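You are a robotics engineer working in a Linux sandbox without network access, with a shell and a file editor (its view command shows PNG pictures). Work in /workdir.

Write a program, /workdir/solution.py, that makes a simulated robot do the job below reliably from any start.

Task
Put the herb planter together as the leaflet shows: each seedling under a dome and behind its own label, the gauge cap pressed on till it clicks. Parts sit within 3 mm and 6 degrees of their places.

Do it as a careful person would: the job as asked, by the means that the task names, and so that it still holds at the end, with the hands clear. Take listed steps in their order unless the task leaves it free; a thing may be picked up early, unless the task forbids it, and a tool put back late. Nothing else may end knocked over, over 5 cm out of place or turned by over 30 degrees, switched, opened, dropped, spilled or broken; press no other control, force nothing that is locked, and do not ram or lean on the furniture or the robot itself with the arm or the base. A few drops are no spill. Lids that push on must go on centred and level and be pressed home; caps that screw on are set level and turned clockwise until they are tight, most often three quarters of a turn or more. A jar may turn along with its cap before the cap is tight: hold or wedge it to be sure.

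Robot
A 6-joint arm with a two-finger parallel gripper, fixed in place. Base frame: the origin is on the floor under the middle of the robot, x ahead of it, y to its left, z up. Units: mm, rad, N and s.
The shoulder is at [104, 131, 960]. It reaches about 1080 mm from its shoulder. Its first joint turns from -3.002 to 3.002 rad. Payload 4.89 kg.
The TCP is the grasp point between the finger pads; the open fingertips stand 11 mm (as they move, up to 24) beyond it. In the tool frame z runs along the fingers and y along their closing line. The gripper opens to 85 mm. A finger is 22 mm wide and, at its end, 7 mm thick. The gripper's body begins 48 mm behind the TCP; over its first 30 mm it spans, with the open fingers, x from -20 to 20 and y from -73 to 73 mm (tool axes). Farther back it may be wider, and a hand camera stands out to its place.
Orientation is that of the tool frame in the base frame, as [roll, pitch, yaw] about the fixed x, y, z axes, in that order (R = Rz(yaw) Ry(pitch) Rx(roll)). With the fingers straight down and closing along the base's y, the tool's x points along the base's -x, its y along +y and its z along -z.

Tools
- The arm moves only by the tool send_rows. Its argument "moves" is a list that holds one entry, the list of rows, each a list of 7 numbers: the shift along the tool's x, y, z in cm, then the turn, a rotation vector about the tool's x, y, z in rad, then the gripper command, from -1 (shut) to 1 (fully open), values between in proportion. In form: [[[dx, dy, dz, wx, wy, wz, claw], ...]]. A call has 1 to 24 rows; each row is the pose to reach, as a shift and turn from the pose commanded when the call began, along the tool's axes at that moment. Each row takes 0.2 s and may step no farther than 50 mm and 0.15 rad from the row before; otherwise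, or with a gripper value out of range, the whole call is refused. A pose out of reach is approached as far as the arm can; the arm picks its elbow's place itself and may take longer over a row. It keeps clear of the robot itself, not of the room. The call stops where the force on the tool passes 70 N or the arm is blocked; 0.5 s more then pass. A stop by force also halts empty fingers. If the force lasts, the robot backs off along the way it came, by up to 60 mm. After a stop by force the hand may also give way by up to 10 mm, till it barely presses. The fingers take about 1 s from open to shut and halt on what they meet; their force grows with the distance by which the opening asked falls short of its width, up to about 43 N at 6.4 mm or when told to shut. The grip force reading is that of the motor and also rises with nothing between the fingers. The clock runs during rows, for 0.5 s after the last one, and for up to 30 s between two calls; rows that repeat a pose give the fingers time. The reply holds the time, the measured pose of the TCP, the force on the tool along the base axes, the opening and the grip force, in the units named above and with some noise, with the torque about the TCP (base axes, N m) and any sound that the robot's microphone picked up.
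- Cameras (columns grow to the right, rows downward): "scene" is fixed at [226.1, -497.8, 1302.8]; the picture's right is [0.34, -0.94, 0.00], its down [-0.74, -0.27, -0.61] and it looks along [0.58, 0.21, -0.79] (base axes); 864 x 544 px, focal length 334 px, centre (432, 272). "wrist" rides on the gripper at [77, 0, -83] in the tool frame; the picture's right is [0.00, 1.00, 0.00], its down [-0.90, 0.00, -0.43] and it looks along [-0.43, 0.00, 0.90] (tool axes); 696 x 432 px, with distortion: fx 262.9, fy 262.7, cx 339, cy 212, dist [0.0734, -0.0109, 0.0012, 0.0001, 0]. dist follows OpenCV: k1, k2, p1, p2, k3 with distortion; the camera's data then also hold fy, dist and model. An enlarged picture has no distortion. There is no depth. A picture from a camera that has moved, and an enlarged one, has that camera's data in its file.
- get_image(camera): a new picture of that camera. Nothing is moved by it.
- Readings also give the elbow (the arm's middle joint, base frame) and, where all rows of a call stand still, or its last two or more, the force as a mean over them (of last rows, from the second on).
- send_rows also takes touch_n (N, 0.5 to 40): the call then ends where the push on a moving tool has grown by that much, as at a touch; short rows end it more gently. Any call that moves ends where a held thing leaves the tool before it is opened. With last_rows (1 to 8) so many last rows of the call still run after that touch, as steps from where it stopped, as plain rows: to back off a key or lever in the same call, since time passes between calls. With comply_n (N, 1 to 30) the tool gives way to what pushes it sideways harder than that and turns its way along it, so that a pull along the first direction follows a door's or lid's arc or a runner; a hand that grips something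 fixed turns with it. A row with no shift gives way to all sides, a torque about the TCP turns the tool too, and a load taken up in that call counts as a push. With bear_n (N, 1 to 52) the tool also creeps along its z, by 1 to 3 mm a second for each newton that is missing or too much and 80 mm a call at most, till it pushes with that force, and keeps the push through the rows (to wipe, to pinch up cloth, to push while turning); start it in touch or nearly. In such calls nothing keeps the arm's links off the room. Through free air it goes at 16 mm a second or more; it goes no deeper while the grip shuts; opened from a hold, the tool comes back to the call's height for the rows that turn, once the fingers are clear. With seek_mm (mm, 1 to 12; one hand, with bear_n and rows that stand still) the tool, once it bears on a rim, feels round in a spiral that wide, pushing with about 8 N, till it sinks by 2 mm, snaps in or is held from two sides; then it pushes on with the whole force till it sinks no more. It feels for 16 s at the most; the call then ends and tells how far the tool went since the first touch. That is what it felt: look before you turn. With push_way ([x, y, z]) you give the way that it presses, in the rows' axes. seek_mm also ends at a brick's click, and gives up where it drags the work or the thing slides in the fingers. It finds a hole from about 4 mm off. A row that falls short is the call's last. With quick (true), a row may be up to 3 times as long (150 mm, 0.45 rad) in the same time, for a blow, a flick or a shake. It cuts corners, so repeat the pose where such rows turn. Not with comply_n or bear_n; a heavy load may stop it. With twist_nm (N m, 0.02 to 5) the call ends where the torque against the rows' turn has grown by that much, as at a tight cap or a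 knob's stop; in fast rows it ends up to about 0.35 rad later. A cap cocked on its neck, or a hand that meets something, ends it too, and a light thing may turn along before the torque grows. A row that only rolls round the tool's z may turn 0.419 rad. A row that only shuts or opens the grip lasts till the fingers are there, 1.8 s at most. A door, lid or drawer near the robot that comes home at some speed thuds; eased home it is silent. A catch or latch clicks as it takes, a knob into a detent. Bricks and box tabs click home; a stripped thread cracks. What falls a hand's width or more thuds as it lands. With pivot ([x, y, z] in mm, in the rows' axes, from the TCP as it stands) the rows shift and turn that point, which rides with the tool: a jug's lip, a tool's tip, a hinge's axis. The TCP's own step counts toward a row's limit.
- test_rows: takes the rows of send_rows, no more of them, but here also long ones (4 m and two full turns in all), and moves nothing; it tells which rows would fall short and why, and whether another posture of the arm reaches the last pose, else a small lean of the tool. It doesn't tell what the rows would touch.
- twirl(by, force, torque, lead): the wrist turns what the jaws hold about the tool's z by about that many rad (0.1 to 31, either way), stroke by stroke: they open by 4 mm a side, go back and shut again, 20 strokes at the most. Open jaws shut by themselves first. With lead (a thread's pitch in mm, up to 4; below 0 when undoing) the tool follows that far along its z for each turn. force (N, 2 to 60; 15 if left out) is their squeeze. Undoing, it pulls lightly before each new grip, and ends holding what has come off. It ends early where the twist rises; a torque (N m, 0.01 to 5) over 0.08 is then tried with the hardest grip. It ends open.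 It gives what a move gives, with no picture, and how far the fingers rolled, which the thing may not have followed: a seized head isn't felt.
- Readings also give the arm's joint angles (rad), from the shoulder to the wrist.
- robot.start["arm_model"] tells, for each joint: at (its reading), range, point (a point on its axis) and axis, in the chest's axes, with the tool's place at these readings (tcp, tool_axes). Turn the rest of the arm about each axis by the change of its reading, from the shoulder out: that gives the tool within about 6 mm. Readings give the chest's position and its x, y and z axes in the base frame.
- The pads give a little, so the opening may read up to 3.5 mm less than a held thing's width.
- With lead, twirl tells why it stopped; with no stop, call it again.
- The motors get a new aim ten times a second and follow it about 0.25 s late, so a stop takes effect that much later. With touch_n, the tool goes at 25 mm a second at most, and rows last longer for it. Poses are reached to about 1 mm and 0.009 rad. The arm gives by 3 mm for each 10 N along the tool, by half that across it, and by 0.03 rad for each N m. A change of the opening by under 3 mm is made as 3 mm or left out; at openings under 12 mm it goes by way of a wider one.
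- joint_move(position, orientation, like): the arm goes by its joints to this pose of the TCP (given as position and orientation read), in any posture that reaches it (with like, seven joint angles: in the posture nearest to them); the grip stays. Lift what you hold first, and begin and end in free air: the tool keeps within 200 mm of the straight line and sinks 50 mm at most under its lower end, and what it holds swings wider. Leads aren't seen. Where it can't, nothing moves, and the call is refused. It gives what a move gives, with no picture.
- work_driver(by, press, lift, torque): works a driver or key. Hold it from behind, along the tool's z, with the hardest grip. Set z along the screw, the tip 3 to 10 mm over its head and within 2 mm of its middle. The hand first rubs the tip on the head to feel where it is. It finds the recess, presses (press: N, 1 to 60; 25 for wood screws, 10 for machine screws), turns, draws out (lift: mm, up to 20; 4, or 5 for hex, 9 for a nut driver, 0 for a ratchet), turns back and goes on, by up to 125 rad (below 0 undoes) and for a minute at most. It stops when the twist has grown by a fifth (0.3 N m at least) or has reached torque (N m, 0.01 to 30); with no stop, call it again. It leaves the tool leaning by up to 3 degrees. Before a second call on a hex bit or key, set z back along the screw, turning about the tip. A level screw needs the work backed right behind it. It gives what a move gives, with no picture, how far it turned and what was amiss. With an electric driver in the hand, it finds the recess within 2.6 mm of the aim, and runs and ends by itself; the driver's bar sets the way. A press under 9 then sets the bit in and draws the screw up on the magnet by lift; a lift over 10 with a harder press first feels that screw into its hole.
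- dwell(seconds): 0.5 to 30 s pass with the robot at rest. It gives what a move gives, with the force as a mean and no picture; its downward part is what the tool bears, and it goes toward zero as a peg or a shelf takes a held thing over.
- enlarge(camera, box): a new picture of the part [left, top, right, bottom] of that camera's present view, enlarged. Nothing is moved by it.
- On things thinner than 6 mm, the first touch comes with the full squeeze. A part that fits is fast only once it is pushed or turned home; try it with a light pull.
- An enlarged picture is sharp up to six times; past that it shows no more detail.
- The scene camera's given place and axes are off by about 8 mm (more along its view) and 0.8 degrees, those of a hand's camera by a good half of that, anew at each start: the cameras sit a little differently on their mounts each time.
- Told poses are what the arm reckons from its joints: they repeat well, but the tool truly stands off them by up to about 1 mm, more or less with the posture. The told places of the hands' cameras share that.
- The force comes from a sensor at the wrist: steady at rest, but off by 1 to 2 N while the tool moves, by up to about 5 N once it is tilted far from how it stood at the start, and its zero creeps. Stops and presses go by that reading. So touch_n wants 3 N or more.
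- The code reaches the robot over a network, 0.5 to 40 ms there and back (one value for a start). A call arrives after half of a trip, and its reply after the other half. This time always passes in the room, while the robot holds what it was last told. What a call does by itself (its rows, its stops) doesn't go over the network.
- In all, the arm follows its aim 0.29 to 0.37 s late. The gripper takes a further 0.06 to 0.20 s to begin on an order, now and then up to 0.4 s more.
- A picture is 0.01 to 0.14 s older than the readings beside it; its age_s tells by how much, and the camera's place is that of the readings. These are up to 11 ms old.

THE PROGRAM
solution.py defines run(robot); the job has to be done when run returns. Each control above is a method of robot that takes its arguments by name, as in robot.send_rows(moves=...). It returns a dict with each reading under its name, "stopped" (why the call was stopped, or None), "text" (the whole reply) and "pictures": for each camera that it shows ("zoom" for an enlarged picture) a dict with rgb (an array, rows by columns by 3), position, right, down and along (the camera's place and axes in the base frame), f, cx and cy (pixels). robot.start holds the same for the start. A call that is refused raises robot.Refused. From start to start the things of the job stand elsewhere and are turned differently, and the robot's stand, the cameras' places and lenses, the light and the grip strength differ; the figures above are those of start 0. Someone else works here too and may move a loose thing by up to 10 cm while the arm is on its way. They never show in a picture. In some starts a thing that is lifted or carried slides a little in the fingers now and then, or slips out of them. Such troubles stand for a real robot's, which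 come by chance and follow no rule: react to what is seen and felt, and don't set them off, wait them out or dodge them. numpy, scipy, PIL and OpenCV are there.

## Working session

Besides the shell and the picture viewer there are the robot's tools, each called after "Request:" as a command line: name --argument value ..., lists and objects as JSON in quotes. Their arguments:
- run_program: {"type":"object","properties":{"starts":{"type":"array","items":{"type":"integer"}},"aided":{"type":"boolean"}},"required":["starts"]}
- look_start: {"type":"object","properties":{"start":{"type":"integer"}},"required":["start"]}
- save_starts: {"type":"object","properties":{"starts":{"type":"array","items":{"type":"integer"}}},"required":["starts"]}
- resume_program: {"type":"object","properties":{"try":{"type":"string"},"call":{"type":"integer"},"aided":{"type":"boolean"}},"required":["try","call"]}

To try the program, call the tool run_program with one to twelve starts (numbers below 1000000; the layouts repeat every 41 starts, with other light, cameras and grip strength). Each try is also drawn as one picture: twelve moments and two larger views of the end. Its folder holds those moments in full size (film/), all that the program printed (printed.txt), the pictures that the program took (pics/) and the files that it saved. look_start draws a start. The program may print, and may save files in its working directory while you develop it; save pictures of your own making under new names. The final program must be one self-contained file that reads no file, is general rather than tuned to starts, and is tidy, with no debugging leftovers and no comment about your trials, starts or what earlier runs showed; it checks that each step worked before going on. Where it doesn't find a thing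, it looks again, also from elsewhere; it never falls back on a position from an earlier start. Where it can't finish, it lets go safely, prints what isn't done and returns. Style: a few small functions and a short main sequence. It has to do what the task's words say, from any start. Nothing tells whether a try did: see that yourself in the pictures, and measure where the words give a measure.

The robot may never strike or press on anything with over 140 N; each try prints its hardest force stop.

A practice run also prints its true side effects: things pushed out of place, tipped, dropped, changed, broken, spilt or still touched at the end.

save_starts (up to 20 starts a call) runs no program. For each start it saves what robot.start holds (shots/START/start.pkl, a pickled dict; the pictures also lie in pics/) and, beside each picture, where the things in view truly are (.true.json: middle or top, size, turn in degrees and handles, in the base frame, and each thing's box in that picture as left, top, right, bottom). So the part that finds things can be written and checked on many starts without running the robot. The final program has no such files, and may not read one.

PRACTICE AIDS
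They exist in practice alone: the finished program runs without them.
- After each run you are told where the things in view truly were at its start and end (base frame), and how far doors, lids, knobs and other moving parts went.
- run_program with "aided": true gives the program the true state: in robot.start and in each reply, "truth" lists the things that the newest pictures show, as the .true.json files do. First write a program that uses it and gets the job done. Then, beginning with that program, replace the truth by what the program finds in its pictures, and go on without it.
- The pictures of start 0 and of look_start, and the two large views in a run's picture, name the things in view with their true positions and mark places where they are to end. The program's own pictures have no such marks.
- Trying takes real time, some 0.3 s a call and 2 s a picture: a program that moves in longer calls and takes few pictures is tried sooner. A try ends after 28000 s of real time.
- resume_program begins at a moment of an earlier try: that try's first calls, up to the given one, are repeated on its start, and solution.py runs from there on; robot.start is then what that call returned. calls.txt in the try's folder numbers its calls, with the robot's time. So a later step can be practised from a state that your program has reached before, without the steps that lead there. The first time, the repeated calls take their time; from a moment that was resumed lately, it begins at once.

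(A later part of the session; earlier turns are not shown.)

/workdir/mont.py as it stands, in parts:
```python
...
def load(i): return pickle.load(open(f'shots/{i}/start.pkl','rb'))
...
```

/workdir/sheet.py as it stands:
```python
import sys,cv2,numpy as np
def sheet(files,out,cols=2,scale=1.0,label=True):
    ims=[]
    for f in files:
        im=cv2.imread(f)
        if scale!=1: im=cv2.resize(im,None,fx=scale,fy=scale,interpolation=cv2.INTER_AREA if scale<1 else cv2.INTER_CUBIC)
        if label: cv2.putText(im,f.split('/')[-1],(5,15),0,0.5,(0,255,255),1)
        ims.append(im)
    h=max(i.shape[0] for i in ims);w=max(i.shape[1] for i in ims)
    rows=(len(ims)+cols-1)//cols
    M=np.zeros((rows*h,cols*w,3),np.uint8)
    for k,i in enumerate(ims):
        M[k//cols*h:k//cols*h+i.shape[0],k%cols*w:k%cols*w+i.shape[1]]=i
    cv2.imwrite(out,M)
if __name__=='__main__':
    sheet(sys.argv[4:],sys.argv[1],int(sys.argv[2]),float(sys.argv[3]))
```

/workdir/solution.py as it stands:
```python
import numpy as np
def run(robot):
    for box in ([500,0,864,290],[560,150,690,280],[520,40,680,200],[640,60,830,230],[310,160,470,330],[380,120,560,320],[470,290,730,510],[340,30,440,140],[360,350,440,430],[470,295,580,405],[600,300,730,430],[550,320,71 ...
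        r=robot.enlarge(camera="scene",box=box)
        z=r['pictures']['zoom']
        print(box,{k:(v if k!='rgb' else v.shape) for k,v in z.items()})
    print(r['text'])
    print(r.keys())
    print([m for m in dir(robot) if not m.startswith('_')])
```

View /workdir/tmp/a.png

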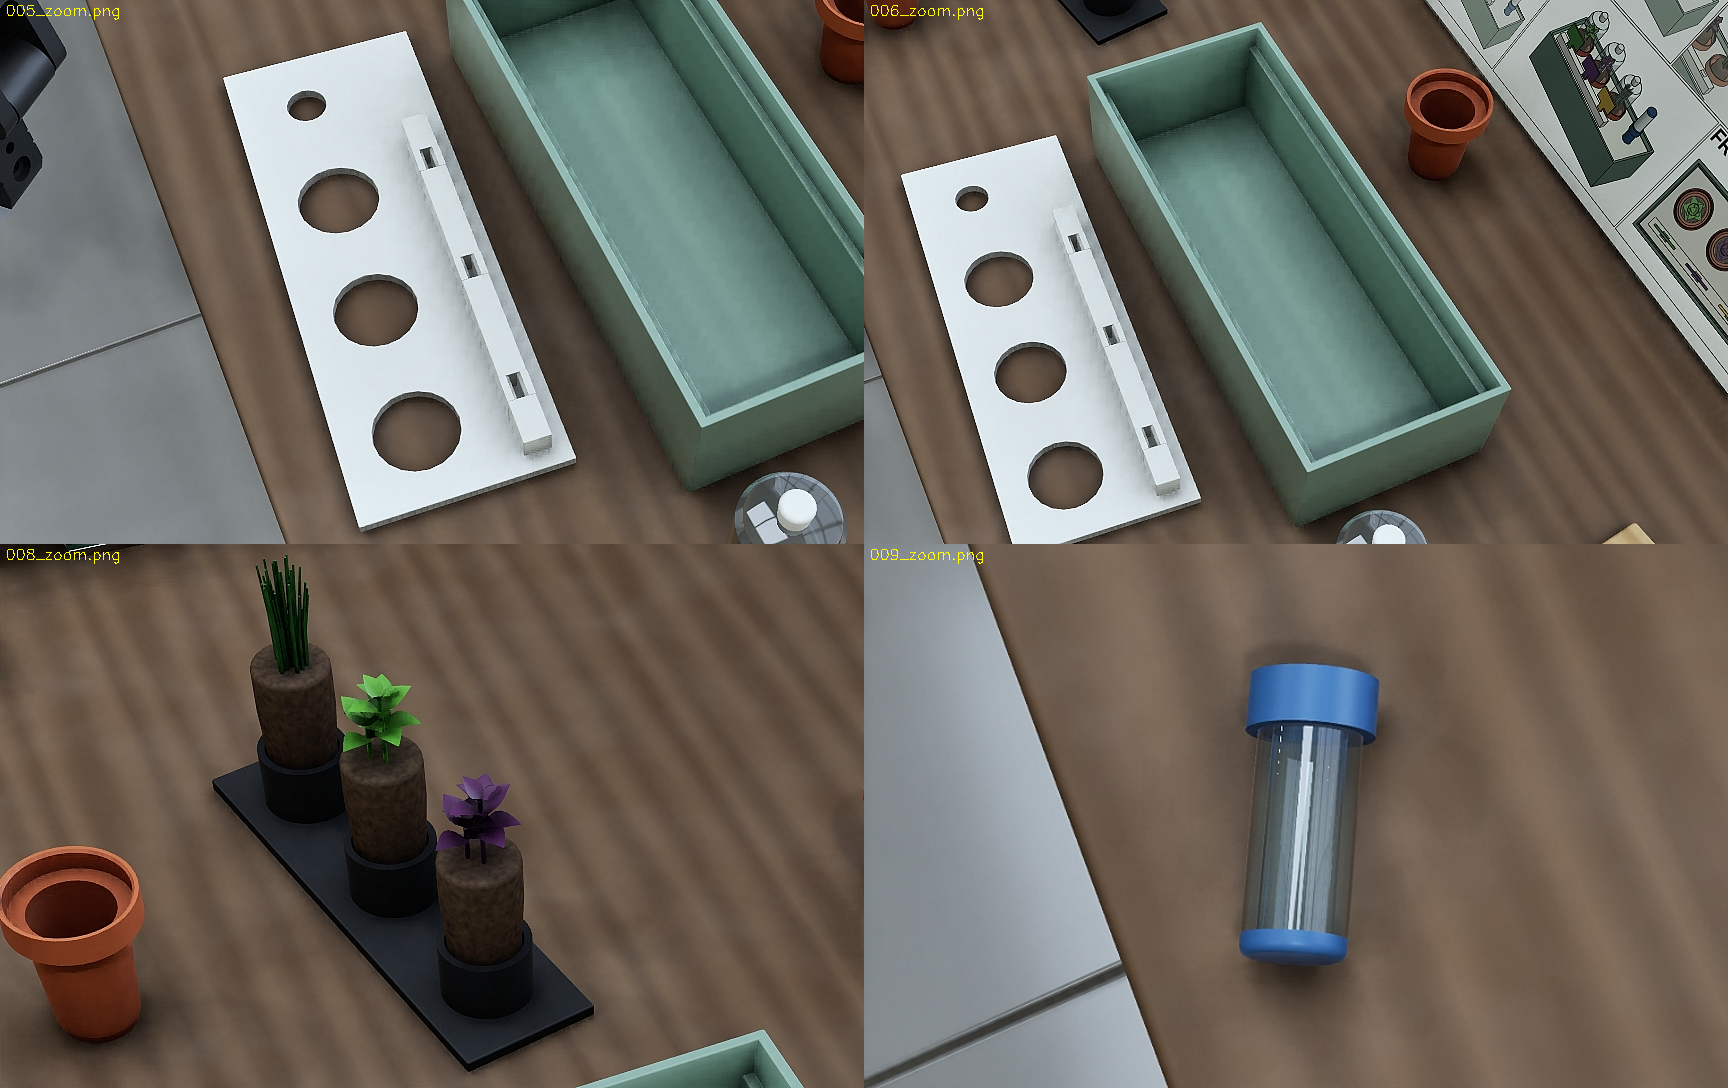

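View /workdir/tmp/b.png

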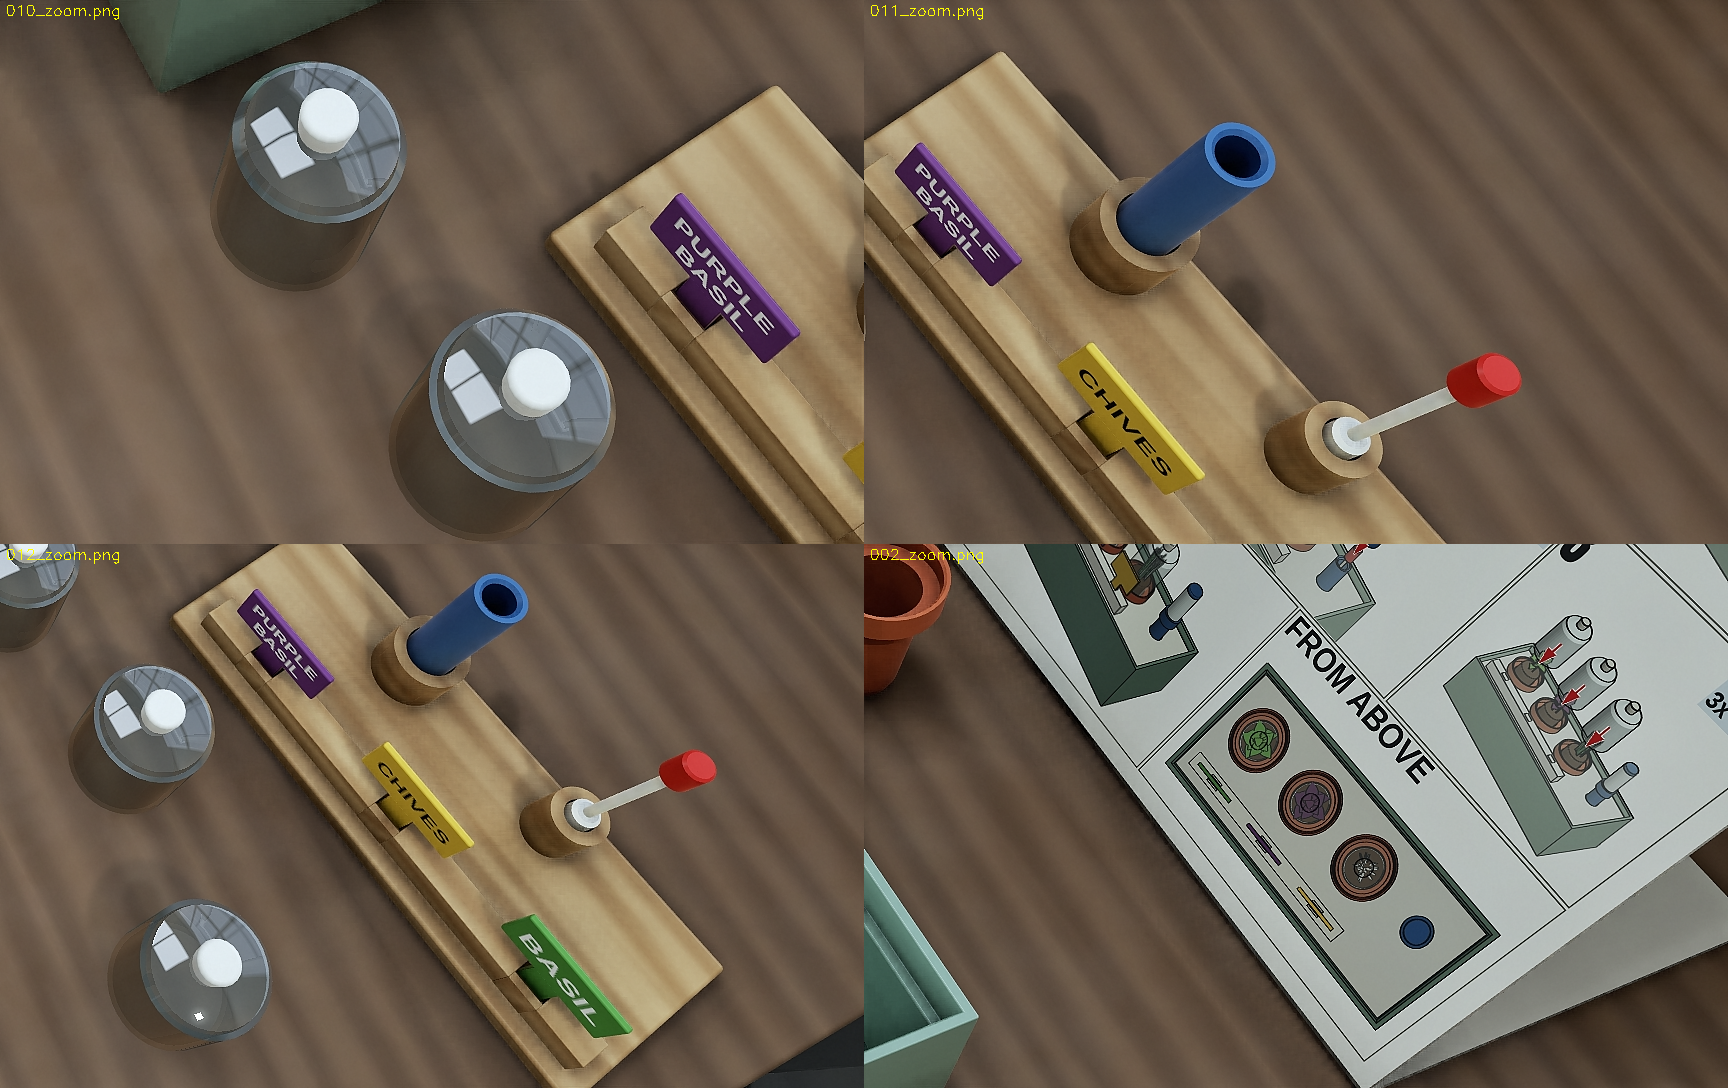

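```bash
cd /workdir; python3 - <<'E'
import json,collections,pickle
import numpy as np
for i in range(31):
    t=json.load(open(f'shots/{i}/pics/000_scene.true.json'))['things']
    d=lambda x:int(np.hypot(x['centre'][0]-60,x['centre'][1]))
    g=lambda s:sorted(d(x) for x in t if s in x['name'] and not (s=='seedling' and 'dome' in x['name']))
    print(i,'pots',g('pot'),'seed',g('seedling'),'lab',g('label'),'tube',g('tube'),'float',g('float'),'dome',g('dome'),'cap',g('cap'),'deck',g('deck'))
for i in (0,1,22):
    print(pickle.load(open(f'shots/{i}/start.pkl','rb'))['arm_model'])
E
```

```text
0 pots [547, 651, 742] seed [695, 742, 792] lab [631, 633, 639] tube [687] float [690] dome [476, 528, 532] cap [448] deck [442]
1 pots [624, 912, 1054] seed [727, 781, 838] lab [664, 690, 723] tube [728] float [757] dome [564, 579, 628] cap [450] deck [497]
2 pots [734, 836, 958] seed [898, 944, 994] lab [833, 845, 864] tube [909] float [893] dome [660, 701, 708] cap [574] deck [641]
3 pots [763, 818, 885] seed [763, 801, 845] lab [724, 755, 791] tube [790] float [822] dome [547, 553, 653] cap [571] deck [605]
4 pots [604, 693, 1034] seed [830, 865, 906] lab [732, 755, 786] tube [795] float [823] dome [612, 624, 637] cap [494] deck [549]
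5 pots [805, 888, 905] seed [928, 949, 976] lab [716, 724, 739] tube [774] float [786] dome [552, 619, 645] cap [568] deck [591]
6 pots [620, 671, 753] seed [773, 811, 852] lab [696, 714, 740] tube [758] float [780] dome [524, 626, 627] cap [548] deck [501]
7 pots [578, 635, 759] seed [762, 801, 845] lab [711, 725, 746] tube [789] float [772] dome [524, 569, 586] cap [447] deck [437]
8 pots [640, 837, 1024] seed [832, 868, 908] lab [741, 757, 782] tube [803] float [823] dome [609, 669, 693] cap [575] deck [541]
9 pots [585, 686, 953] seed [742, 770, 804] lab [621, 646, 681] tube [684] float [715] dome [529, 538, 542] cap [419] deck [448]
10 pots [765, 823, 1000] seed [846, 890, 938] lab [695, 708, 727] tube [756] float [772] dome [525, 540, 611] cap [607] deck [552]
11 pots [807, 881, 1058] seed [872, 909, 951] lab [766, 775, 792] tube [825] float [838] dome [685, 707, 714] cap [552] deck [600]
12 pots [815, 899, 1012] seed [852, 892, 935] lab [730, 730, 739] tube [785] float [790] dome [561, 654, 654] cap [581] deck [553]
13 pots [722, 1004, 1019] seed [832, 860, 895] lab [767, 788, 814] tube [830] float [853] dome [596, 692, 699] cap [549] deck [620]
14 pots [741, 741, 839] seed [847, 873, 905] lab [733, 745, 764] tube [793] float [809] dome [539, 579, 668] cap [629] deck [565]
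15 pots [760, 836, 877] seed [921, 963, 1009] lab [763, 783, 810] tube [826] float [849] dome [623, 629, 684] cap [580] deck [630]
16 pots [773, 829, 853] seed [823, 869, 916] lab [756, 776, 801] tube [819] float [841] dome [545, 623, 704] cap [650] deck [576]
17 pots [740, 831, 903] seed [924, 942, 965] lab [790, 799, 815] tube [848] float [862] dome [626, 670, 723] cap [581] deck [611]
18 pots [793, 872, 893] seed [923, 970, 1021] lab [693, 696, 697] tube [750] float [749] dome [543, 548, 632] cap [513] deck [632]
19 pots [613, 751, 997] seed [818, 856, 898] lab [658, 660, 665] tube [714] float [717] dome [546, 558, 574] cap [450] deck [498]
20 pots [709, 845, 957] seed [798, 827, 860] lab [738, 766, 801] tube [802] float [834] dome [643, 667, 670] cap [492] deck [562]
21 pots [709, 816, 1058] seed [911, 948, 988] lab [748, 749, 757] tube [803] float [808] dome [623, 634, 649] cap [537] deck [627]
22 pots [482, 497, 837] seed [694, 704, 722] lab [771, 815, 863] tube [837] float [884] dome [669, 711, 715] cap [576] deck [498]
23 pots [773, 808, 870] seed [896, 918, 945] lab [721, 740, 766] tube [783] float [806] dome [532, 607, 643] cap [512] deck [579]
24 pots [710, 821, 1008] seed [879, 913, 951] lab [841, 846, 857] tube [898] float [906] dome [579, 725, 737] cap [651] deck [607]
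25 pots [608, 740, 777] seed [801, 835, 875] lab [699, 702, 705] tube [757] float [755] dome [513, 600, 614] cap [537] deck [494]
26 pots [774, 839, 883] seed [893, 927, 967] lab [798, 810, 827] tube [873] float [858] dome [622, 681, 704] cap [574] deck [602]
27 pots [635, 691, 787] seed [832, 865, 902] lab [744, 754, 771] tube [804] float [817] dome [562, 634, 663] cap [488] deck [511]
28 pots [693, 858, 1053] seed [794, 844, 896] lab [716, 719, 729] tube [772] float [779] dome [543, 645, 649] cap [567] deck [567]
29 pots [732, 848, 854] seed [889, 921, 957] lab [750, 769, 795] tube [812] float [835] dome [610, 683, 696] cap [504] deck [547]
30 pots [748, 784, 908] seed [949, 1003, 1060] lab [719, 728, 745] tube [791] float [778] dome [628, 633, 647] cap [521] deck [612]
{'at': [-0.32585, -0.17017, 0.0, 2.10923, 1.93889, 1.57045, -0.32585], 'range': [[-2.96706, 2.96706], [-1.65806, 1.95477], [0.0, 0.0], [0.03491, 2.86234], [-1.15192, 4.76475], [-2.96706, 2.96706], [-3.05433, 3.05433]], 'point': [[60.0, 0.0, 0.0], [104.2, 130.7, 0.0], [104.2, 130.7, 0.0], [-6.0, 29.7, 418.9], [340.5, -87.4, 277.7], [381.2, 32.9, 277.7], [475.9, 0.9, 177.7]], 'axis': [[0.0, 0.0, 1.0], [0.3202, 0.9474, 0.0], [0.0, 0.0, 0.0], [0.3202, 0.9474, 0.0], [-0.3202, -0.9474, 0.0], [-0.9474, 0.3202, 0.0002], [0.0, 0.0004, -1.0]], 'slides': [False, False, False, False, False, False, False], 'tcp': [475.9, 1.0, 35.7], 'tool_axes': [[-1.0, 0.0001, 0.0], [0.0001, 1.0, 0.0004], [0.0, 0.0004, -1.0]]}
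{'at': [-0.72623, 0.06458, 0.0, 1.62106, 1.68634, 1.57167, -0.72536], 'range': [[-2.96706, 2.96706], [-1.65806, 1.95477], [0.0, 0.0], [0.03491, 2.86234], [-1.15192, 4.76475], [-2.96706, 2.96706], [-3.05433, 3.05433]], 'point': [[60.0, 0.0, 0.0], [151.6, 103.2, 0.0], [151.6, 103.2, 0.0], [85.2, -13.0, 424.1], [376.3, -271.6, 379.2], [460.7, -176.6, 379.2], [535.4, -243.2, 279.3]], 'axis': [[0.0, 0.0, 1.0], [0.6641, 0.7477, 0.0], [0.0, 0.0, 0.0], [0.6641, 0.7477, 0.0], [-0.6641, -0.7477, 0.0], [-0.7477, 0.6641, -0.0008], [0.0, -0.0012, -1.0]], 'slides': [False, False, False, False, False, False, False], 'tcp': [535.4, -243.3, 137.2], 'tool_axes': [[-1.0, 0.0009, 0.0], [0.0009, 1.0, -0.0012], [0.0, -0.0012, -1.0]]}
{'at': [-0.89535, 0.13771, 0.0, 1.57115, 1.70833, 1.57045, -0.895], 'range': [[-2.96706, 2.96706], [-1.65806, 1.95477], [0.0, 0.0], [0.03491, 2.86234], [-1.15192, 4.76475], [-2.96706, 2.96706], [-3.05433, 3.05433]], 'point': [[60.0, 0.0, 0.0], [167.7, 86.3, 0.0], [167.7, 86.3, 0.0], [101.9, -41.2, 421.0], [344.7, -344.2, 367.0], [443.8, -264.8, 367.0], [506.3, -342.7, 266.9]], 'axis': [[0.0, 0.0, 1.0], [0.7804, 0.6253, 0.0], [0.0, 0.0, 0.0], [0.7804, 0.6253, 0.0], [-0.7804, -0.6253, 0.0], [-0.6253, 0.7804, 0.0005], [-0.0001, 0.0006, -1.0]], 'slides': [False, False, False, False, False, False, False], 'tcp': [506.3, -342.7, 124.9], 'tool_axes': [[-1.0, 0.0004, 0.0001], [0.0004, 1.0, 0.0006], [-0.0001, 0.0006, -1.0]]}
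```

```bash
cd /workdir; cat > lib0.py <<'E'
import numpy as np, time, pickle, cv2
from scipy.spatial.transform import Rotation as Rot
np.set_printoptions(precision=2,suppress=True,linewidth=200)
def pose_of(r): return np.array(r['position'],float), Rot.from_euler('xyz',r['orientation']).as_matrix()
def tool(az,tilt=0.0):
    """tool x (camera side) points to azimuth az; tilt>0 leans the fingers toward the camera side"""
    x=np.array([np.cos(az),np.sin(az),0]);z=np.array([0,0,-1.0]);y=np.cross(z,x)
    return np.column_stack([x,y,z])@Rot.from_rotvec([0,tilt,0]).as_matrix()
class Arm:
    def __init__(s,robot):
        s.robot=robot;s.r=robot.start;s.claw=1.0
    @property
    def p(s): return pose_of(s.r)[0]
    @property
    def R(s): return pose_of(s.r)[1]
    def go(s,p,R=None,claw=None,step=40,hold=0,**kw):
        p0,R0=pose_of(s.r)
        R=R0 if R is None else R
        if claw is not None: s.claw=claw
        d=R0.T@(np.array(p,float)-p0); w=Rot.from_matrix(R0.T@R).as_rotvec()
        n=int(max(1,np.ceil(np.linalg.norm(d)/step),np.ceil(np.linalg.norm(w)/0.14)))
        if n+hold>24:
            s.go(p0+R0@d/2,R0@Rot.from_rotvec(w/2).as_matrix(),step=step,**kw)
            return s.go(p,R,step=step,hold=hold,**kw)
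        rows=[[*(d*k/n/10),*(w*k/n),s.claw] for k in list(range(1,n+1))+[n]*hold]
        s.r=s.robot.send_rows(moves=[[[float(v) for v in r] for r in rows]],**kw)
        return s.r
    def err(s,p,R): return s.p-p, Rot.from_matrix(s.R@R.T).as_rotvec()*1000
def proj(c,P):
    d=np.asarray(P,float)-c['position']
    x=d@c['right']/(d@c['along']);y=d@c['down']/(d@c['along'])
    if 'dist' in c:
        k1,k2,p1,p2,k3=c['dist'];r2=x*x+y*y;g=1+k1*r2+k2*r2*r2+k3*r2**3
        x,y=x*g+2*p1*x*y+p2*(r2+2*x*x),y*g+p1*(r2+2*y*y)+2*p2*x*y
    return np.stack([c['cx']+c['f']*x,c['cy']+c.get('fy',c['f'])*y],-1)
def zoom_at(robot,cam,c,P,mm):
    u,v=proj(c,P);dist=(np.array(P)-c['position'])@c['along'];h=mm/2*c['f']/dist
    H,W=c['rgb'].shape[:2];w=h*W/H
    box=[max(0,u-w),max(0,v-h),min(W,u+w),min(H,v+h)]
    return robot.enlarge(camera=cam,box=[float(b) for b in box])
E
cat lib0.py > solution.py; cat >> solution.py <<'E'
def run(robot):
    a=Arm(robot); sc=robot.start['pictures']['scene']
    t=time.time()
    r=zoom_at(robot,'scene',sc,[800,-560,880],330)
    print(time.time()-t)
    for p,R in [([520,-250,1000],tool(np.pi)),([520,-250,1000],tool(np.pi)),([520,-250,1000],tool(np.pi/2)),([520,-250,1000],tool(np.pi/2)),([600,-300,900],tool(np.radians(135))),([600,-300,900],tool(np.radians(135))),([600.5,-300,900],tool(np.radians(135))),([601,-300,900],tool(np.radians(135))),([600,-300,900],tool(np.radians(135)))]:
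        t=time.time()
        r=a.go(p,R)
        print('t',round(time.time()-t,2),r['time_s'],a.err(p,R),r['pictures'].keys() if 'pictures' in r else None)
        t=time.time()
        a.r=robot.dwell(seconds=1.0)
        print('   t',round(time.time()-t,2),a.r['time_s'],a.err(p,R),a.r['ft_force'])
    print(r['text']);print(r.keys());print(a.r['text'])
    r=robot.get_image(camera='wrist');print(r['text'],r.keys(),{k:v for k,v in r['pictures']['wrist'].items() if k!='rgb'})
    r=robot.enlarge(camera='wrist',box=[200,100,400,220]);print(r['text'],{k:(v if k!='rgb' else v.shape) for k,v in r['pictures']['zoom'].items()})
    r=robot.enlarge(camera='wrist',box=[0,0,696,432]);print(r['text'],{k:(v if k!='rgb' else v.shape) for k,v in r['pictures']['zoom'].items()})
    r=robot.enlarge(camera='wrist',box=[300,100,350,220]);print(r['text'],{k:(v if k!='rgb' else v.shape) for k,v in r['pictures']['zoom'].items()})
    r=robot.test_rows(moves=[[[0,0,0,0,0,0,1],[-60,0,0,0,0,0,1]]]);print(r)
    for az in (135,45):
        a.go([520,-200,950],tool(np.radians(az)))
        zoom_at(robot,'scene',sc,a.p+[0,0,80],260)
    a.go([520,-200,950],tool(np.radians(45)),claw=-1,hold=6)
    zoom_at(robot,'scene',sc,a.p+[0,0,80],260)
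    robot.get_image(camera='wrist')
E
```

```text
(no output)
```

Request:
run_program --starts '[9]'

```text
start 9: the program ran to its end; ended at 32 s after 31 calls; force stops 0; side effects: none; picture: runs/005_start9/film.png
truly, at the start (base frame, mm): planter deck middle [452.0, -218.0, 750.0], turned -132.0 degrees; planter pot middle [744.0, 53.0, 769.0], turned 12.0 degrees; basil seedling middle [817.0, -145.0, 791.0], turned -127.0 degrees; basil label middle [338.0, -622.0, 774.0], turned -126.0 degrees; seedling dome middle [383.0, -420.0, 777.0], turned -141.0 degrees; planter pot middle [949.0, -344.0, 769.0], turned 155.0 degrees; purple basil seedling middle [774.0, -203.0, 791.0], turned -127.0 degrees; purple basil label middle [427.0, -501.0, 774.0], turned -126.0 degrees; seedling dome middle [297.0, -484.0, 777.0], turned -139.0 degrees; planter pot middle [645.0, 0.0, 769.0], turned 6.0 degrees; chive seedling middle [860.0, -87.0, 794.0], turned -127.0 degrees; chive label middle [382.0, -561.0, 774.0], turned -126.0 degrees; seedling dome middle [192.0, -526.0, 777.0], turned -157.0 degrees; gauge tube middle [451.0, -562.0, 794.0], turned -126.0 degrees; gauge float middle [404.0, -627.0, 803.0], turned -126.0 degrees; gauge cap middle [276.0, -360.0, 752.0], turned -34.0 degrees
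truly, at the end (base frame, mm): planter deck middle [452.0, -218.0, 750.0], turned -132.0 degrees; planter pot middle [744.0, 53.0, 769.0], turned 12.0 degrees; basil seedling middle [817.0, -145.0, 791.0], turned -127.0 degrees; basil label middle [338.0, -622.0, 774.0], turned -126.0 degrees; seedling dome middle [383.0, -420.0, 777.0], turned -141.0 degrees; planter pot middle [949.0, -344.0, 769.0], turned 155.0 degrees; purple basil seedling middle [774.0, -203.0, 791.0], turned -127.0 degrees; purple basil label middle [427.0, -501.0, 774.0], turned -126.0 degrees; seedling dome middle [297.0, -484.0, 777.0], turned -139.0 degrees; planter pot middle [645.0, 0.0, 769.0], turned 6.0 degrees; chive seedling middle [860.0, -87.0, 794.0], turned -127.0 degrees; chive label middle [382.0, -561.0, 774.0], turned -126.0 degrees; seedling dome middle [192.0, -526.0, 777.0], turned -157.0 degrees; gauge tube middle [451.0, -562.0, 794.0], turned -126.0 degrees; gauge float middle [404.0, -627.0, 803.0], turned -126.0 degrees; gauge cap middle [276.0, -360.0, 752.0], turned -34.0 degrees
ipper_width: 85.3
finger_force: 0.1
joint angles: [-0.724, 0.414, 0.0, 1.714, 2.126, 1.574, 0.061]
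elbow: [193.1, -108.1, 1349.0]
joints allow a turn about the tool's z of: [2.967, -2.967]
chest position: [-0.0, -0.0, 960.0]
chest axes: [[1.0, 0.0, 0.0], [0.0, 1.0, 0.0], [0.0, 0.0, 1.0]]
dict_keys(['stopped', 'text', 'time_s', 'position', 'orientation', 'ft_force', 'torque', 'gripper_width', 'finger_force', 'joint angles', 'elbow', "joints allow a turn about the tool's z of", 'chest position', 'chest axes', 'pictures'])
time_s: 25.4
position: [600.2, -300.3, 900.0]
orientation: [-3.138, 0.0, 2.356]
ft_force: [-0.2, 0.6, -0.2]
mean force: [-0.21, 0.44, -0.11]
torque: [-0.07, -0.02, -0.01]
gripper_width: 85.3
finger_force: 0.1
joint angles: [-0.724, 0.414, 0.0, 1.714, 2.126, 1.574, 0.061]
elbow: [193.1, -108.1, 1349.0]
chest position: [-0.0, -0.0, 960.0]
chest axes: [[1.0, 0.0, 0.0], [0.0, 1.0, 0.0], [0.0, 0.0, 1.0]]
taken dict_keys(['stopped', 'text', 'taken', 'pictures']) {'position': array([ 545.5, -245.9,  982.3]), 'right': array([ 0.71,  0.71, -0.  ]), 'down': array([ 0.64, -0.64,  0.43]), 'along': array([ 0.3 , -0.31, -0.9 ]), 'f': 262.9, 'cx': 339.0, 'cy': 212.0, 'fy': 262.7, 'dist': array([ 0.07, -0.01,  0.  ,  0.  ,  0.  ]), 'model': 'radial', 'age_s': 0.016}
3.53 times; it has an f, cx and cy of its own {'position': array([ 545.5, -245.9,  982.3]), 'right': array([ 0.71,  0.71, -0.  ]), 'down': array([ 0.64, -0.64,  0.43]), 'along': array([ 0.3 , -0.31, -0.9 ]), 'f': 928.0, 'cx': 481.4, 'cy': 398.3, 'age_s': 0.046, 'rgb': (434, 696, 3)}
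1.05 times; it has an f, cx and cy of its own {'position': array([ 545.5, -245.9,  982.3]), 'right': array([ 0.71,  0.71, -0.  ]), 'down': array([ 0.64, -0.64,  0.43]), 'along': array([ 0.3 , -0.31, -0.9 ]), 'f': 275.0, 'cx': 342.0, 'cy': 213.8, 'age_s': 0.043, 'rgb': (434, 696, 3)}
3.66 times; it has an f, cx and cy of its own {'position': array([ 545.5, -245.9,  982.3]), 'right': array([ 0.71,  0.71, -0.  ]), 'down': array([ 0.64, -0.64,  0.43]), 'along': array([ 0.3 , -0.31, -0.9 ]), 'f': 960.9, 'cx': 399.0, 'cy': 404.9, 'age_s': 0.04, 'rgb': (434, 696, 3)}
{'stopped': None, 'text': 'would fall short: row 2 (row 2: joint 3 at its end (1 is at the shoulder); short by 302.0 mm and 0.0 rad; no clear posture reaches the last pose from here)', 'would fall short': 'row 2 (row 2: joint 3 at its end (1 is at the shoulder); short by 302.0 mm and 0.0 rad; no clear posture reaches the last pose from here)', 'pictures': {}}
```

```bash
cd /workdir; head -30 runs/005_start9/printed.txt; ls runs/005_start9/pics | grep png; cat runs/005_start9/pics/*zoom.json | head -c 1500
```

```text
0.48496055603027344
t 0.52 1.4 (array([ 0.1,  0.1, -0.4]), array([-1.59,  0.  , -0.41])) dict_keys([])
   t 0.53 2.9 (array([ 0.2, -0.1, -0.4]), array([ 1.59, -0.  , -0.41])) [-0.3, -0.1, 0.0]
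t 0.35 3.8 (array([ 0. , -0.4,  0.5]), array([-0.59,  0.  , -0.41])) dict_keys([])
   t 0.53 5.3 (array([ 0. , -0.4,  0.5]), array([ 1.59, -0.  , -0.41])) [-0.4, -0.5, 0.0]
t 1.29 8.4 (array([-0.1,  0.8, -0.3]), array([-4.  ,  3.59,  0.2 ])) dict_keys([])
   t 0.53 9.9 (array([-0.1,  0.8, -0.2]), array([-4.  ,  2.59,  1.2 ])) [-0.1, 0.0, -0.2]
t 0.34 10.8 (array([ 0.2, -0.2, -0.2]), array([-4.  ,  2.59,  1.2 ])) dict_keys([])
   t 0.69 12.3 (array([ 0.2, -0.1, -0.2]), array([-4.  ,  2.59,  1.2 ])) [-0.2, 0.1, -0.1]
t 0.69 14.2 (array([-0.2,  0.6,  0.2]), array([ 1.12, -1.13, -2.19])) dict_keys([])
   t 0.53 15.7 (array([-0.3,  0.5,  0.5]), array([-0.29, -2.54, -3.19])) [-0.3, 0.1, -0.3]
t 0.34 16.6 (array([ 0.5, -0.4, -0.4]), array([-0.29, -2.54, -3.19])) dict_keys([])
   t 0.69 18.1 (array([ 0.5, -0.5, -0.1]), array([-0.29, -2.54, -3.19])) [-0.1, 0.2, 0.1]
t 0.34 19.0 (array([ 0.1, -0.7,  0. ]), array([ 7.49, -1.82,  4.79])) dict_keys([])
   t 0.51 20.5 (array([ 0. , -0.6, -0.1]), array([ 7.49, -1.82,  4.79])) [0.4, 0.4, 0.3]
t 0.33 21.4 (array([0.5, 1.1, 0. ]), array([-1.83,  4.66, -2.19])) dict_keys([])
   t 0.52 22.9 (array([0.2, 1.1, 0. ]), array([-2.54,  2.54, -0.19])) [-0.4, -0.1, -0.1]
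t 0.51 23.8 (array([ 0.2, -0.4,  0. ]), array([-2.54,  2.54, -0.19])) dict_keys([])
   t 0.52 25.4 (array([ 0.2, -0.3,  0. ]), array([-2.54,  2.54, -0.19])) [-0.2, 0.6, -0.2]
time_s: 23.8
position: [600.2, -300.4, 900.0]
orientation: [-3.138, 0.0, 2.356]
ft_force: [-0.1, 0.6, 0.0]
torque: [-0.08, -0.01, -0.01]
gripper_width: 85.3
finger_force: 0.1
joint angles: [-0.724, 0.414, 0.0, 1.714, 2.126, 1.574, 0.061]
elbow: [193.1, -108.1, 1349.0]
joints allow a turn about the tool's z of: [2.967, -2.967]
chest position: [-0.0, -0.0, 960.0]
000_scene.png
000_wrist.png
001_zoom.png
024_wrist.png
025_zoom.png
026_zoom.png
027_zoom.png
030_zoom.png
033_zoom.png
035_zoom.png
036_wrist.png
{"position": [400.7, 491.3, 1305.3], "right": [-0.9966, -0.0825, 0.0], "down": [-0.0459, 0.5545, -0.8309], "along": [0.0685, -0.8281, -0.5564], "f": 1870.8, "cx": 945.3, "cy": 680.8, "age_s": 0.029}{"position": [545.5, -245.9, 982.3], "right": [0.7069, 0.7073, -0.0039], "down": [0.6398, -0.637, 0.4299], "along": [0.3016, -0.3063, -0.9029], "f": 928.0, "cx": 481.4, "cy": 398.3, "age_s": 0.046}{"position": [545.5, -245.9, 982.3], "right": [0.7069, 0.7073, -0.0039], "down": [0.6398, -0.637, 0.4299], "along": [0.3016, -0.3063, -0.9029], "f": 275.0, "cx": 342.0, "cy": 213.8, "age_s": 0.043}{"position": [545.5, -245.9, 982.3], "right": [0.7069, 0.7073, -0.0039], "down": [0.6398, -0.637, 0.4299], "along": [0.3016, -0.3063, -0.9029], "f": 960.9, "cx": 399.0, "cy": 404.9, "age_s": 0.04}{"position": [400.7, 491.3, 1305.3], "right": [-0.9966, -0.0825, 0.0], "down": [-0.0459, 0.5545, -0.8309], "along": [0.0685, -0.8281, -0.5564], "f": 1536.1, "cx": 558.9, "cy": 606.5, "age_s": 0.042}{"position": [400.7, 491.3, 1305.3], "right": [-0.9966, -0.0825, 0.0], "down": [-0.0459, 0.5545, -0.8309], "along": [0.0685, -0.8281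, -0.5564], "f": 1534.7, "cx": 562.7, "cy": 608.1, "age_s": 0.037}{"position": [400.7, 491.3, 1305.3], "right": [-0.9966, -0.0825, 0.0], "down": [-0.0459, 0.5545, -0.8309], "along": [0.0685, -0.8281, -0.5564], "f": 1535.5, "cx": 560.9, "cy": 605.1, "age_s": 0.04}
```

View /workdir/runs/005_start9/pics/001_zoom.png

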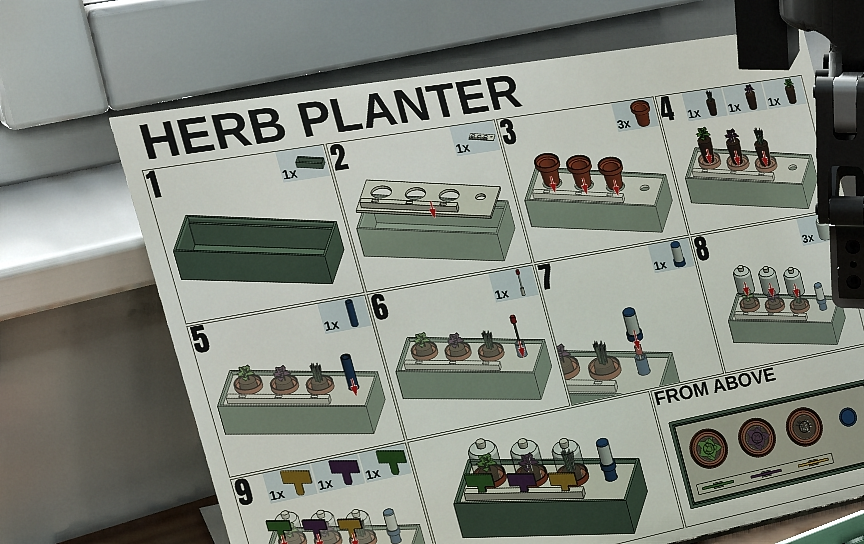

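```bash
cd /workdir; P=runs/005_start9/pics; python3 sheet.py tmp/a.png 3 0.75 $P/030_zoom.png $P/033_zoom.png $P/035_zoom.png $P/036_wrist.png $P/024_wrist.png $P/026_zoom.png
```

```text
(no output)
```

View /workdir/tmp/a.png

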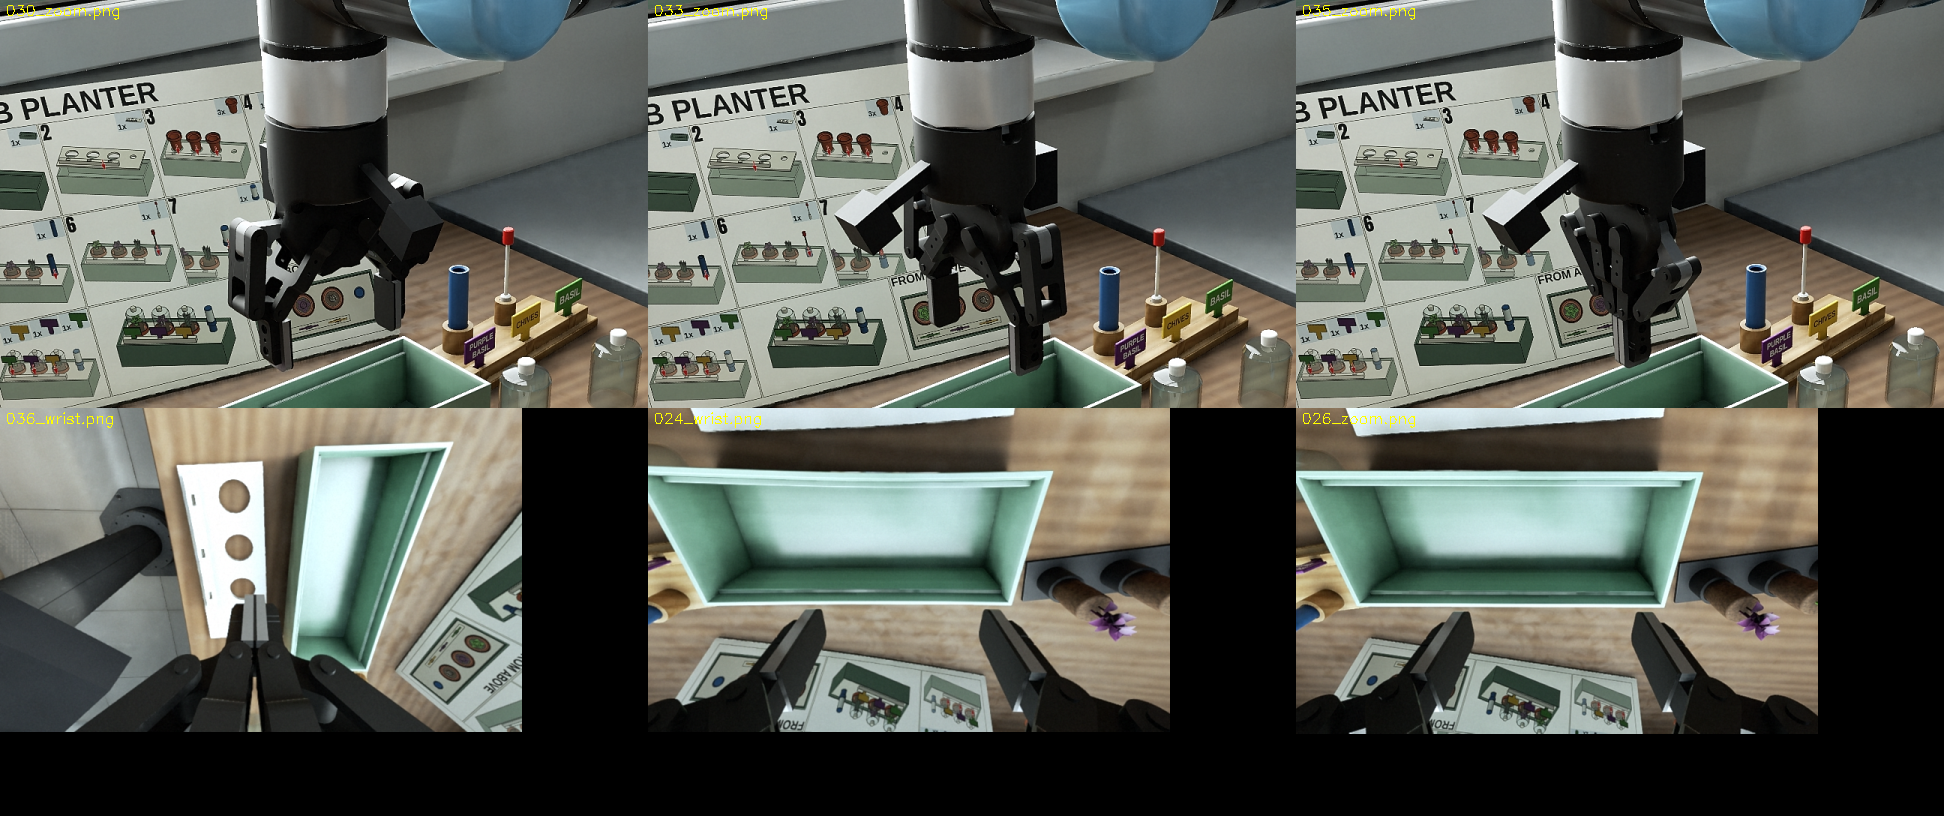

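```bash
cd /workdir; cat > lib1.py <<'E'
import numpy as np, time, pickle, cv2
from scipy.spatial.transform import Rotation as Rot
np.set_printoptions(precision=2,suppress=True,linewidth=200)
def pose_of(r): return np.array(r['position'],float), Rot.from_euler('xyz',r['orientation']).as_matrix()
def tool(az,tilt=0.0):
    """tool x (camera side) points to azimuth az; tilt>0 leans the fingers toward the camera side"""
    x=np.array([np.cos(az),np.sin(az),0]);z=np.array([0,0,-1.0]);y=np.cross(z,x)
    return np.column_stack([x,y,z])@Rot.from_rotvec([0,tilt,0]).as_matrix()
class Arm:
    def __init__(s,robot):
        s.robot=robot;s.r=robot.start;s.claw=1.0;s.cp,s.cR=pose_of(s.r)
    @property
    def p(s): return pose_of(s.r)[0]
    @property
    def R(s): return pose_of(s.r)[1]
    def go(s,p,R=None,claw=None,step=40,hold=0,**kw):
        p0,R0=s.cp,s.cR
        R=R0 if R is None else R
        if claw is not None: s.claw=claw
        d=R0.T@(np.array(p,float)-p0); w=Rot.from_matrix(R0.T@R).as_rotvec()
        n=int(max(1,np.ceil(np.linalg.norm(d)/step),np.ceil(np.linalg.norm(w)/0.14)))
        if n+hold>24:
            s.go(p0+R0@d/2,R0@Rot.from_rotvec(w/2).as_matrix(),step=step,**kw)
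            return s.go(p,R,step=step,hold=hold,**kw)
        rows=[[*(d*k/n/10),*(w*k/n),s.claw] for k in list(range(1,n+1))+[n]*hold]
        s.r=s.robot.send_rows(moves=[[[float(v) for v in r] for r in rows]],**kw)
        s.cp,s.cR=np.array(p,float),R
        if s.r['stopped'] or np.linalg.norm(s.p-s.cp)>3:
            print('STOP',s.r['stopped'],s.p-s.cp); s.cp,s.cR=pose_of(s.r)
        return s.r
    def err(s): return s.p-s.cp, Rot.from_matrix(s.R@s.cR.T).as_rotvec()*1000
def proj(c,P):
    d=np.asarray(P,float)-c['position']
    x=d@c['right']/(d@c['along']);y=d@c['down']/(d@c['along'])
    if 'dist' in c:
        k1,k2,p1,p2,k3=c['dist'];r2=x*x+y*y;g=1+k1*r2+k2*r2*r2+k3*r2**3
        x,y=x*g+2*p1*x*y+p2*(r2+2*x*x),y*g+p1*(r2+2*y*y)+2*p2*x*y
    return np.stack([c['cx']+c['f']*x,c['cy']+c.get('fy',c['f'])*y],-1)
def zoom_at(robot,cam,c,P,mm):
    u,v=proj(c,P);dist=(np.array(P)-c['position'])@c['along'];h=mm/2*c['f']/dist
    H,W=(432,696) if cam=='wrist' else (544,864);w=h*W/H
    box=[max(0,u-w),max(0,v-h),min(W,u+w),min(H,v+h)]
    return robot.enlarge(camera=cam,box=[float(b) for b in box])
def wrist_cam(a):
    s=a.robot.start;c=dict(s['pictures']['wrist']);p0,R0=pose_of(s);D=a.R@R0.T
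    c['position']=a.p+D@(c['position']-p0)
    for k in ('right','down','along'): c[k]=D@c[k]
    return c
CAM=np.array([77,0,-83.]);ALONG=np.array([-0.43,0,0.903])
def view_pose(P,az,tilt,dist,up=0.25):
    R=tool(az,tilt);d=ALONG+up*np.array([0.903,0,0.43]);d/=np.linalg.norm(d)
    return np.array(P)-R@(CAM+dist*d),R
E
cat lib1.py > solution.py; cat >> solution.py <<'E'
def run(robot):
    a=Arm(robot)
    R=tool(np.radians(135));P=np.array([600,-300,920.])
    a.go(P,R);print(a.err(),a.r['joint angles'])
    for d in [(0,0,0)]*3+[(0.3*k,0,0) for k in range(1,6)]+[(0,0,-2*k) for k in range(6)]+[(0,0,0),(0,0,-30),(0,0,0),(0,0,-30),(0,0,0),(20,0,0),(0,0,0),(0,20,0),(0,0,0)]:
        a.go(P+d,R);print(d,a.err(),a.r['joint angles'])
    for d in [(0,0,-10),(0,0,0),(0,0,-10),(0,0,0)]:
        a.go(P+d,R,step=2,hold=2);print('slow',d,a.err())
    for d in [(0,0,-10),(0,0,-20),(0,0,-30)]:
        a.go(P+d,R,step=2,touch_n=4);print('touch',d,a.err(),a.r['time_s'])
    T={}
    for t in robot.start['truth']: T.setdefault(t['name'],[]).append(t)
    log=[]
    def shots(name,P,mm,views):
        for az,tilt,dist in views:
            p,R=view_pose(P,np.radians(az),np.radians(tilt),dist)
            a.go([*a.cp[:2],max(a.cp[2],930)])
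            a.go([*p[:2],max(p[2],930)],R);a.go(p,R,hold=1)
            z=zoom_at(robot,'wrist',wrist_cam(a),P,mm)['pictures']['zoom']
            log.append(dict(name=name,pic=z,r={k:v for k,v in a.r.items()}))
            print(name,az,tilt,a.err(),a.r['joint angles'])
    d=T['planter deck'][0];c=np.array(d['centre']);yaw=np.radians(d['yaw']);ex=np.array([np.cos(yaw),np.sin(yaw),0]);ey=np.array([-ex[1],ex[0],0])
    V=[(135,10,300),(225,10,330),(45,10,330),(-10,0,300),(135,-20,300),(135,35,260)]
    shots('deck',c,230,V)
    for k in (-90,0,90): shots('deckpart',c+ex*k,120,[(135,10,240),(135,-20,240),(45,10,240)])
    tc=c+ey*150+[0,0,40]
    shots('trough',tc,250,[(135,10,300),(225,10,330),(45,10,330),(135,-20,300)])
    for k in (-120,120): shots('troughend',tc+ex*k,140,[(135,10,240),(135,-20,240),(45,10,240),(225,10,240)])
    pot=min(T['planter pot'],key=lambda t:t['centre'][0])
    shots('pot',pot['centre'],90,[(135,10,220),(135,-35,220),(45,-10,220),(225,-10,220)])
    for n in ('purple basil seedling','basil seedling','chive seedling'):
        shots(n,T[n][0]['centre'],120,[(135,10,260),(135,-35,240),(90,-25,240)])
    for n in ('gauge tube','gauge float','purple basil label','chive label','seedling dome','gauge cap'):
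        shots(n,T[n][0]['centre'],115 if 'gauge' in n else 85,[(135,10,250),(135,-35,250),(60,-15,250),(200,-15,250)])
    pickle.dump(dict(log=log,truth=robot.start['truth']),open('geo.pkl','wb'))
E
```

```text
(no output)
```

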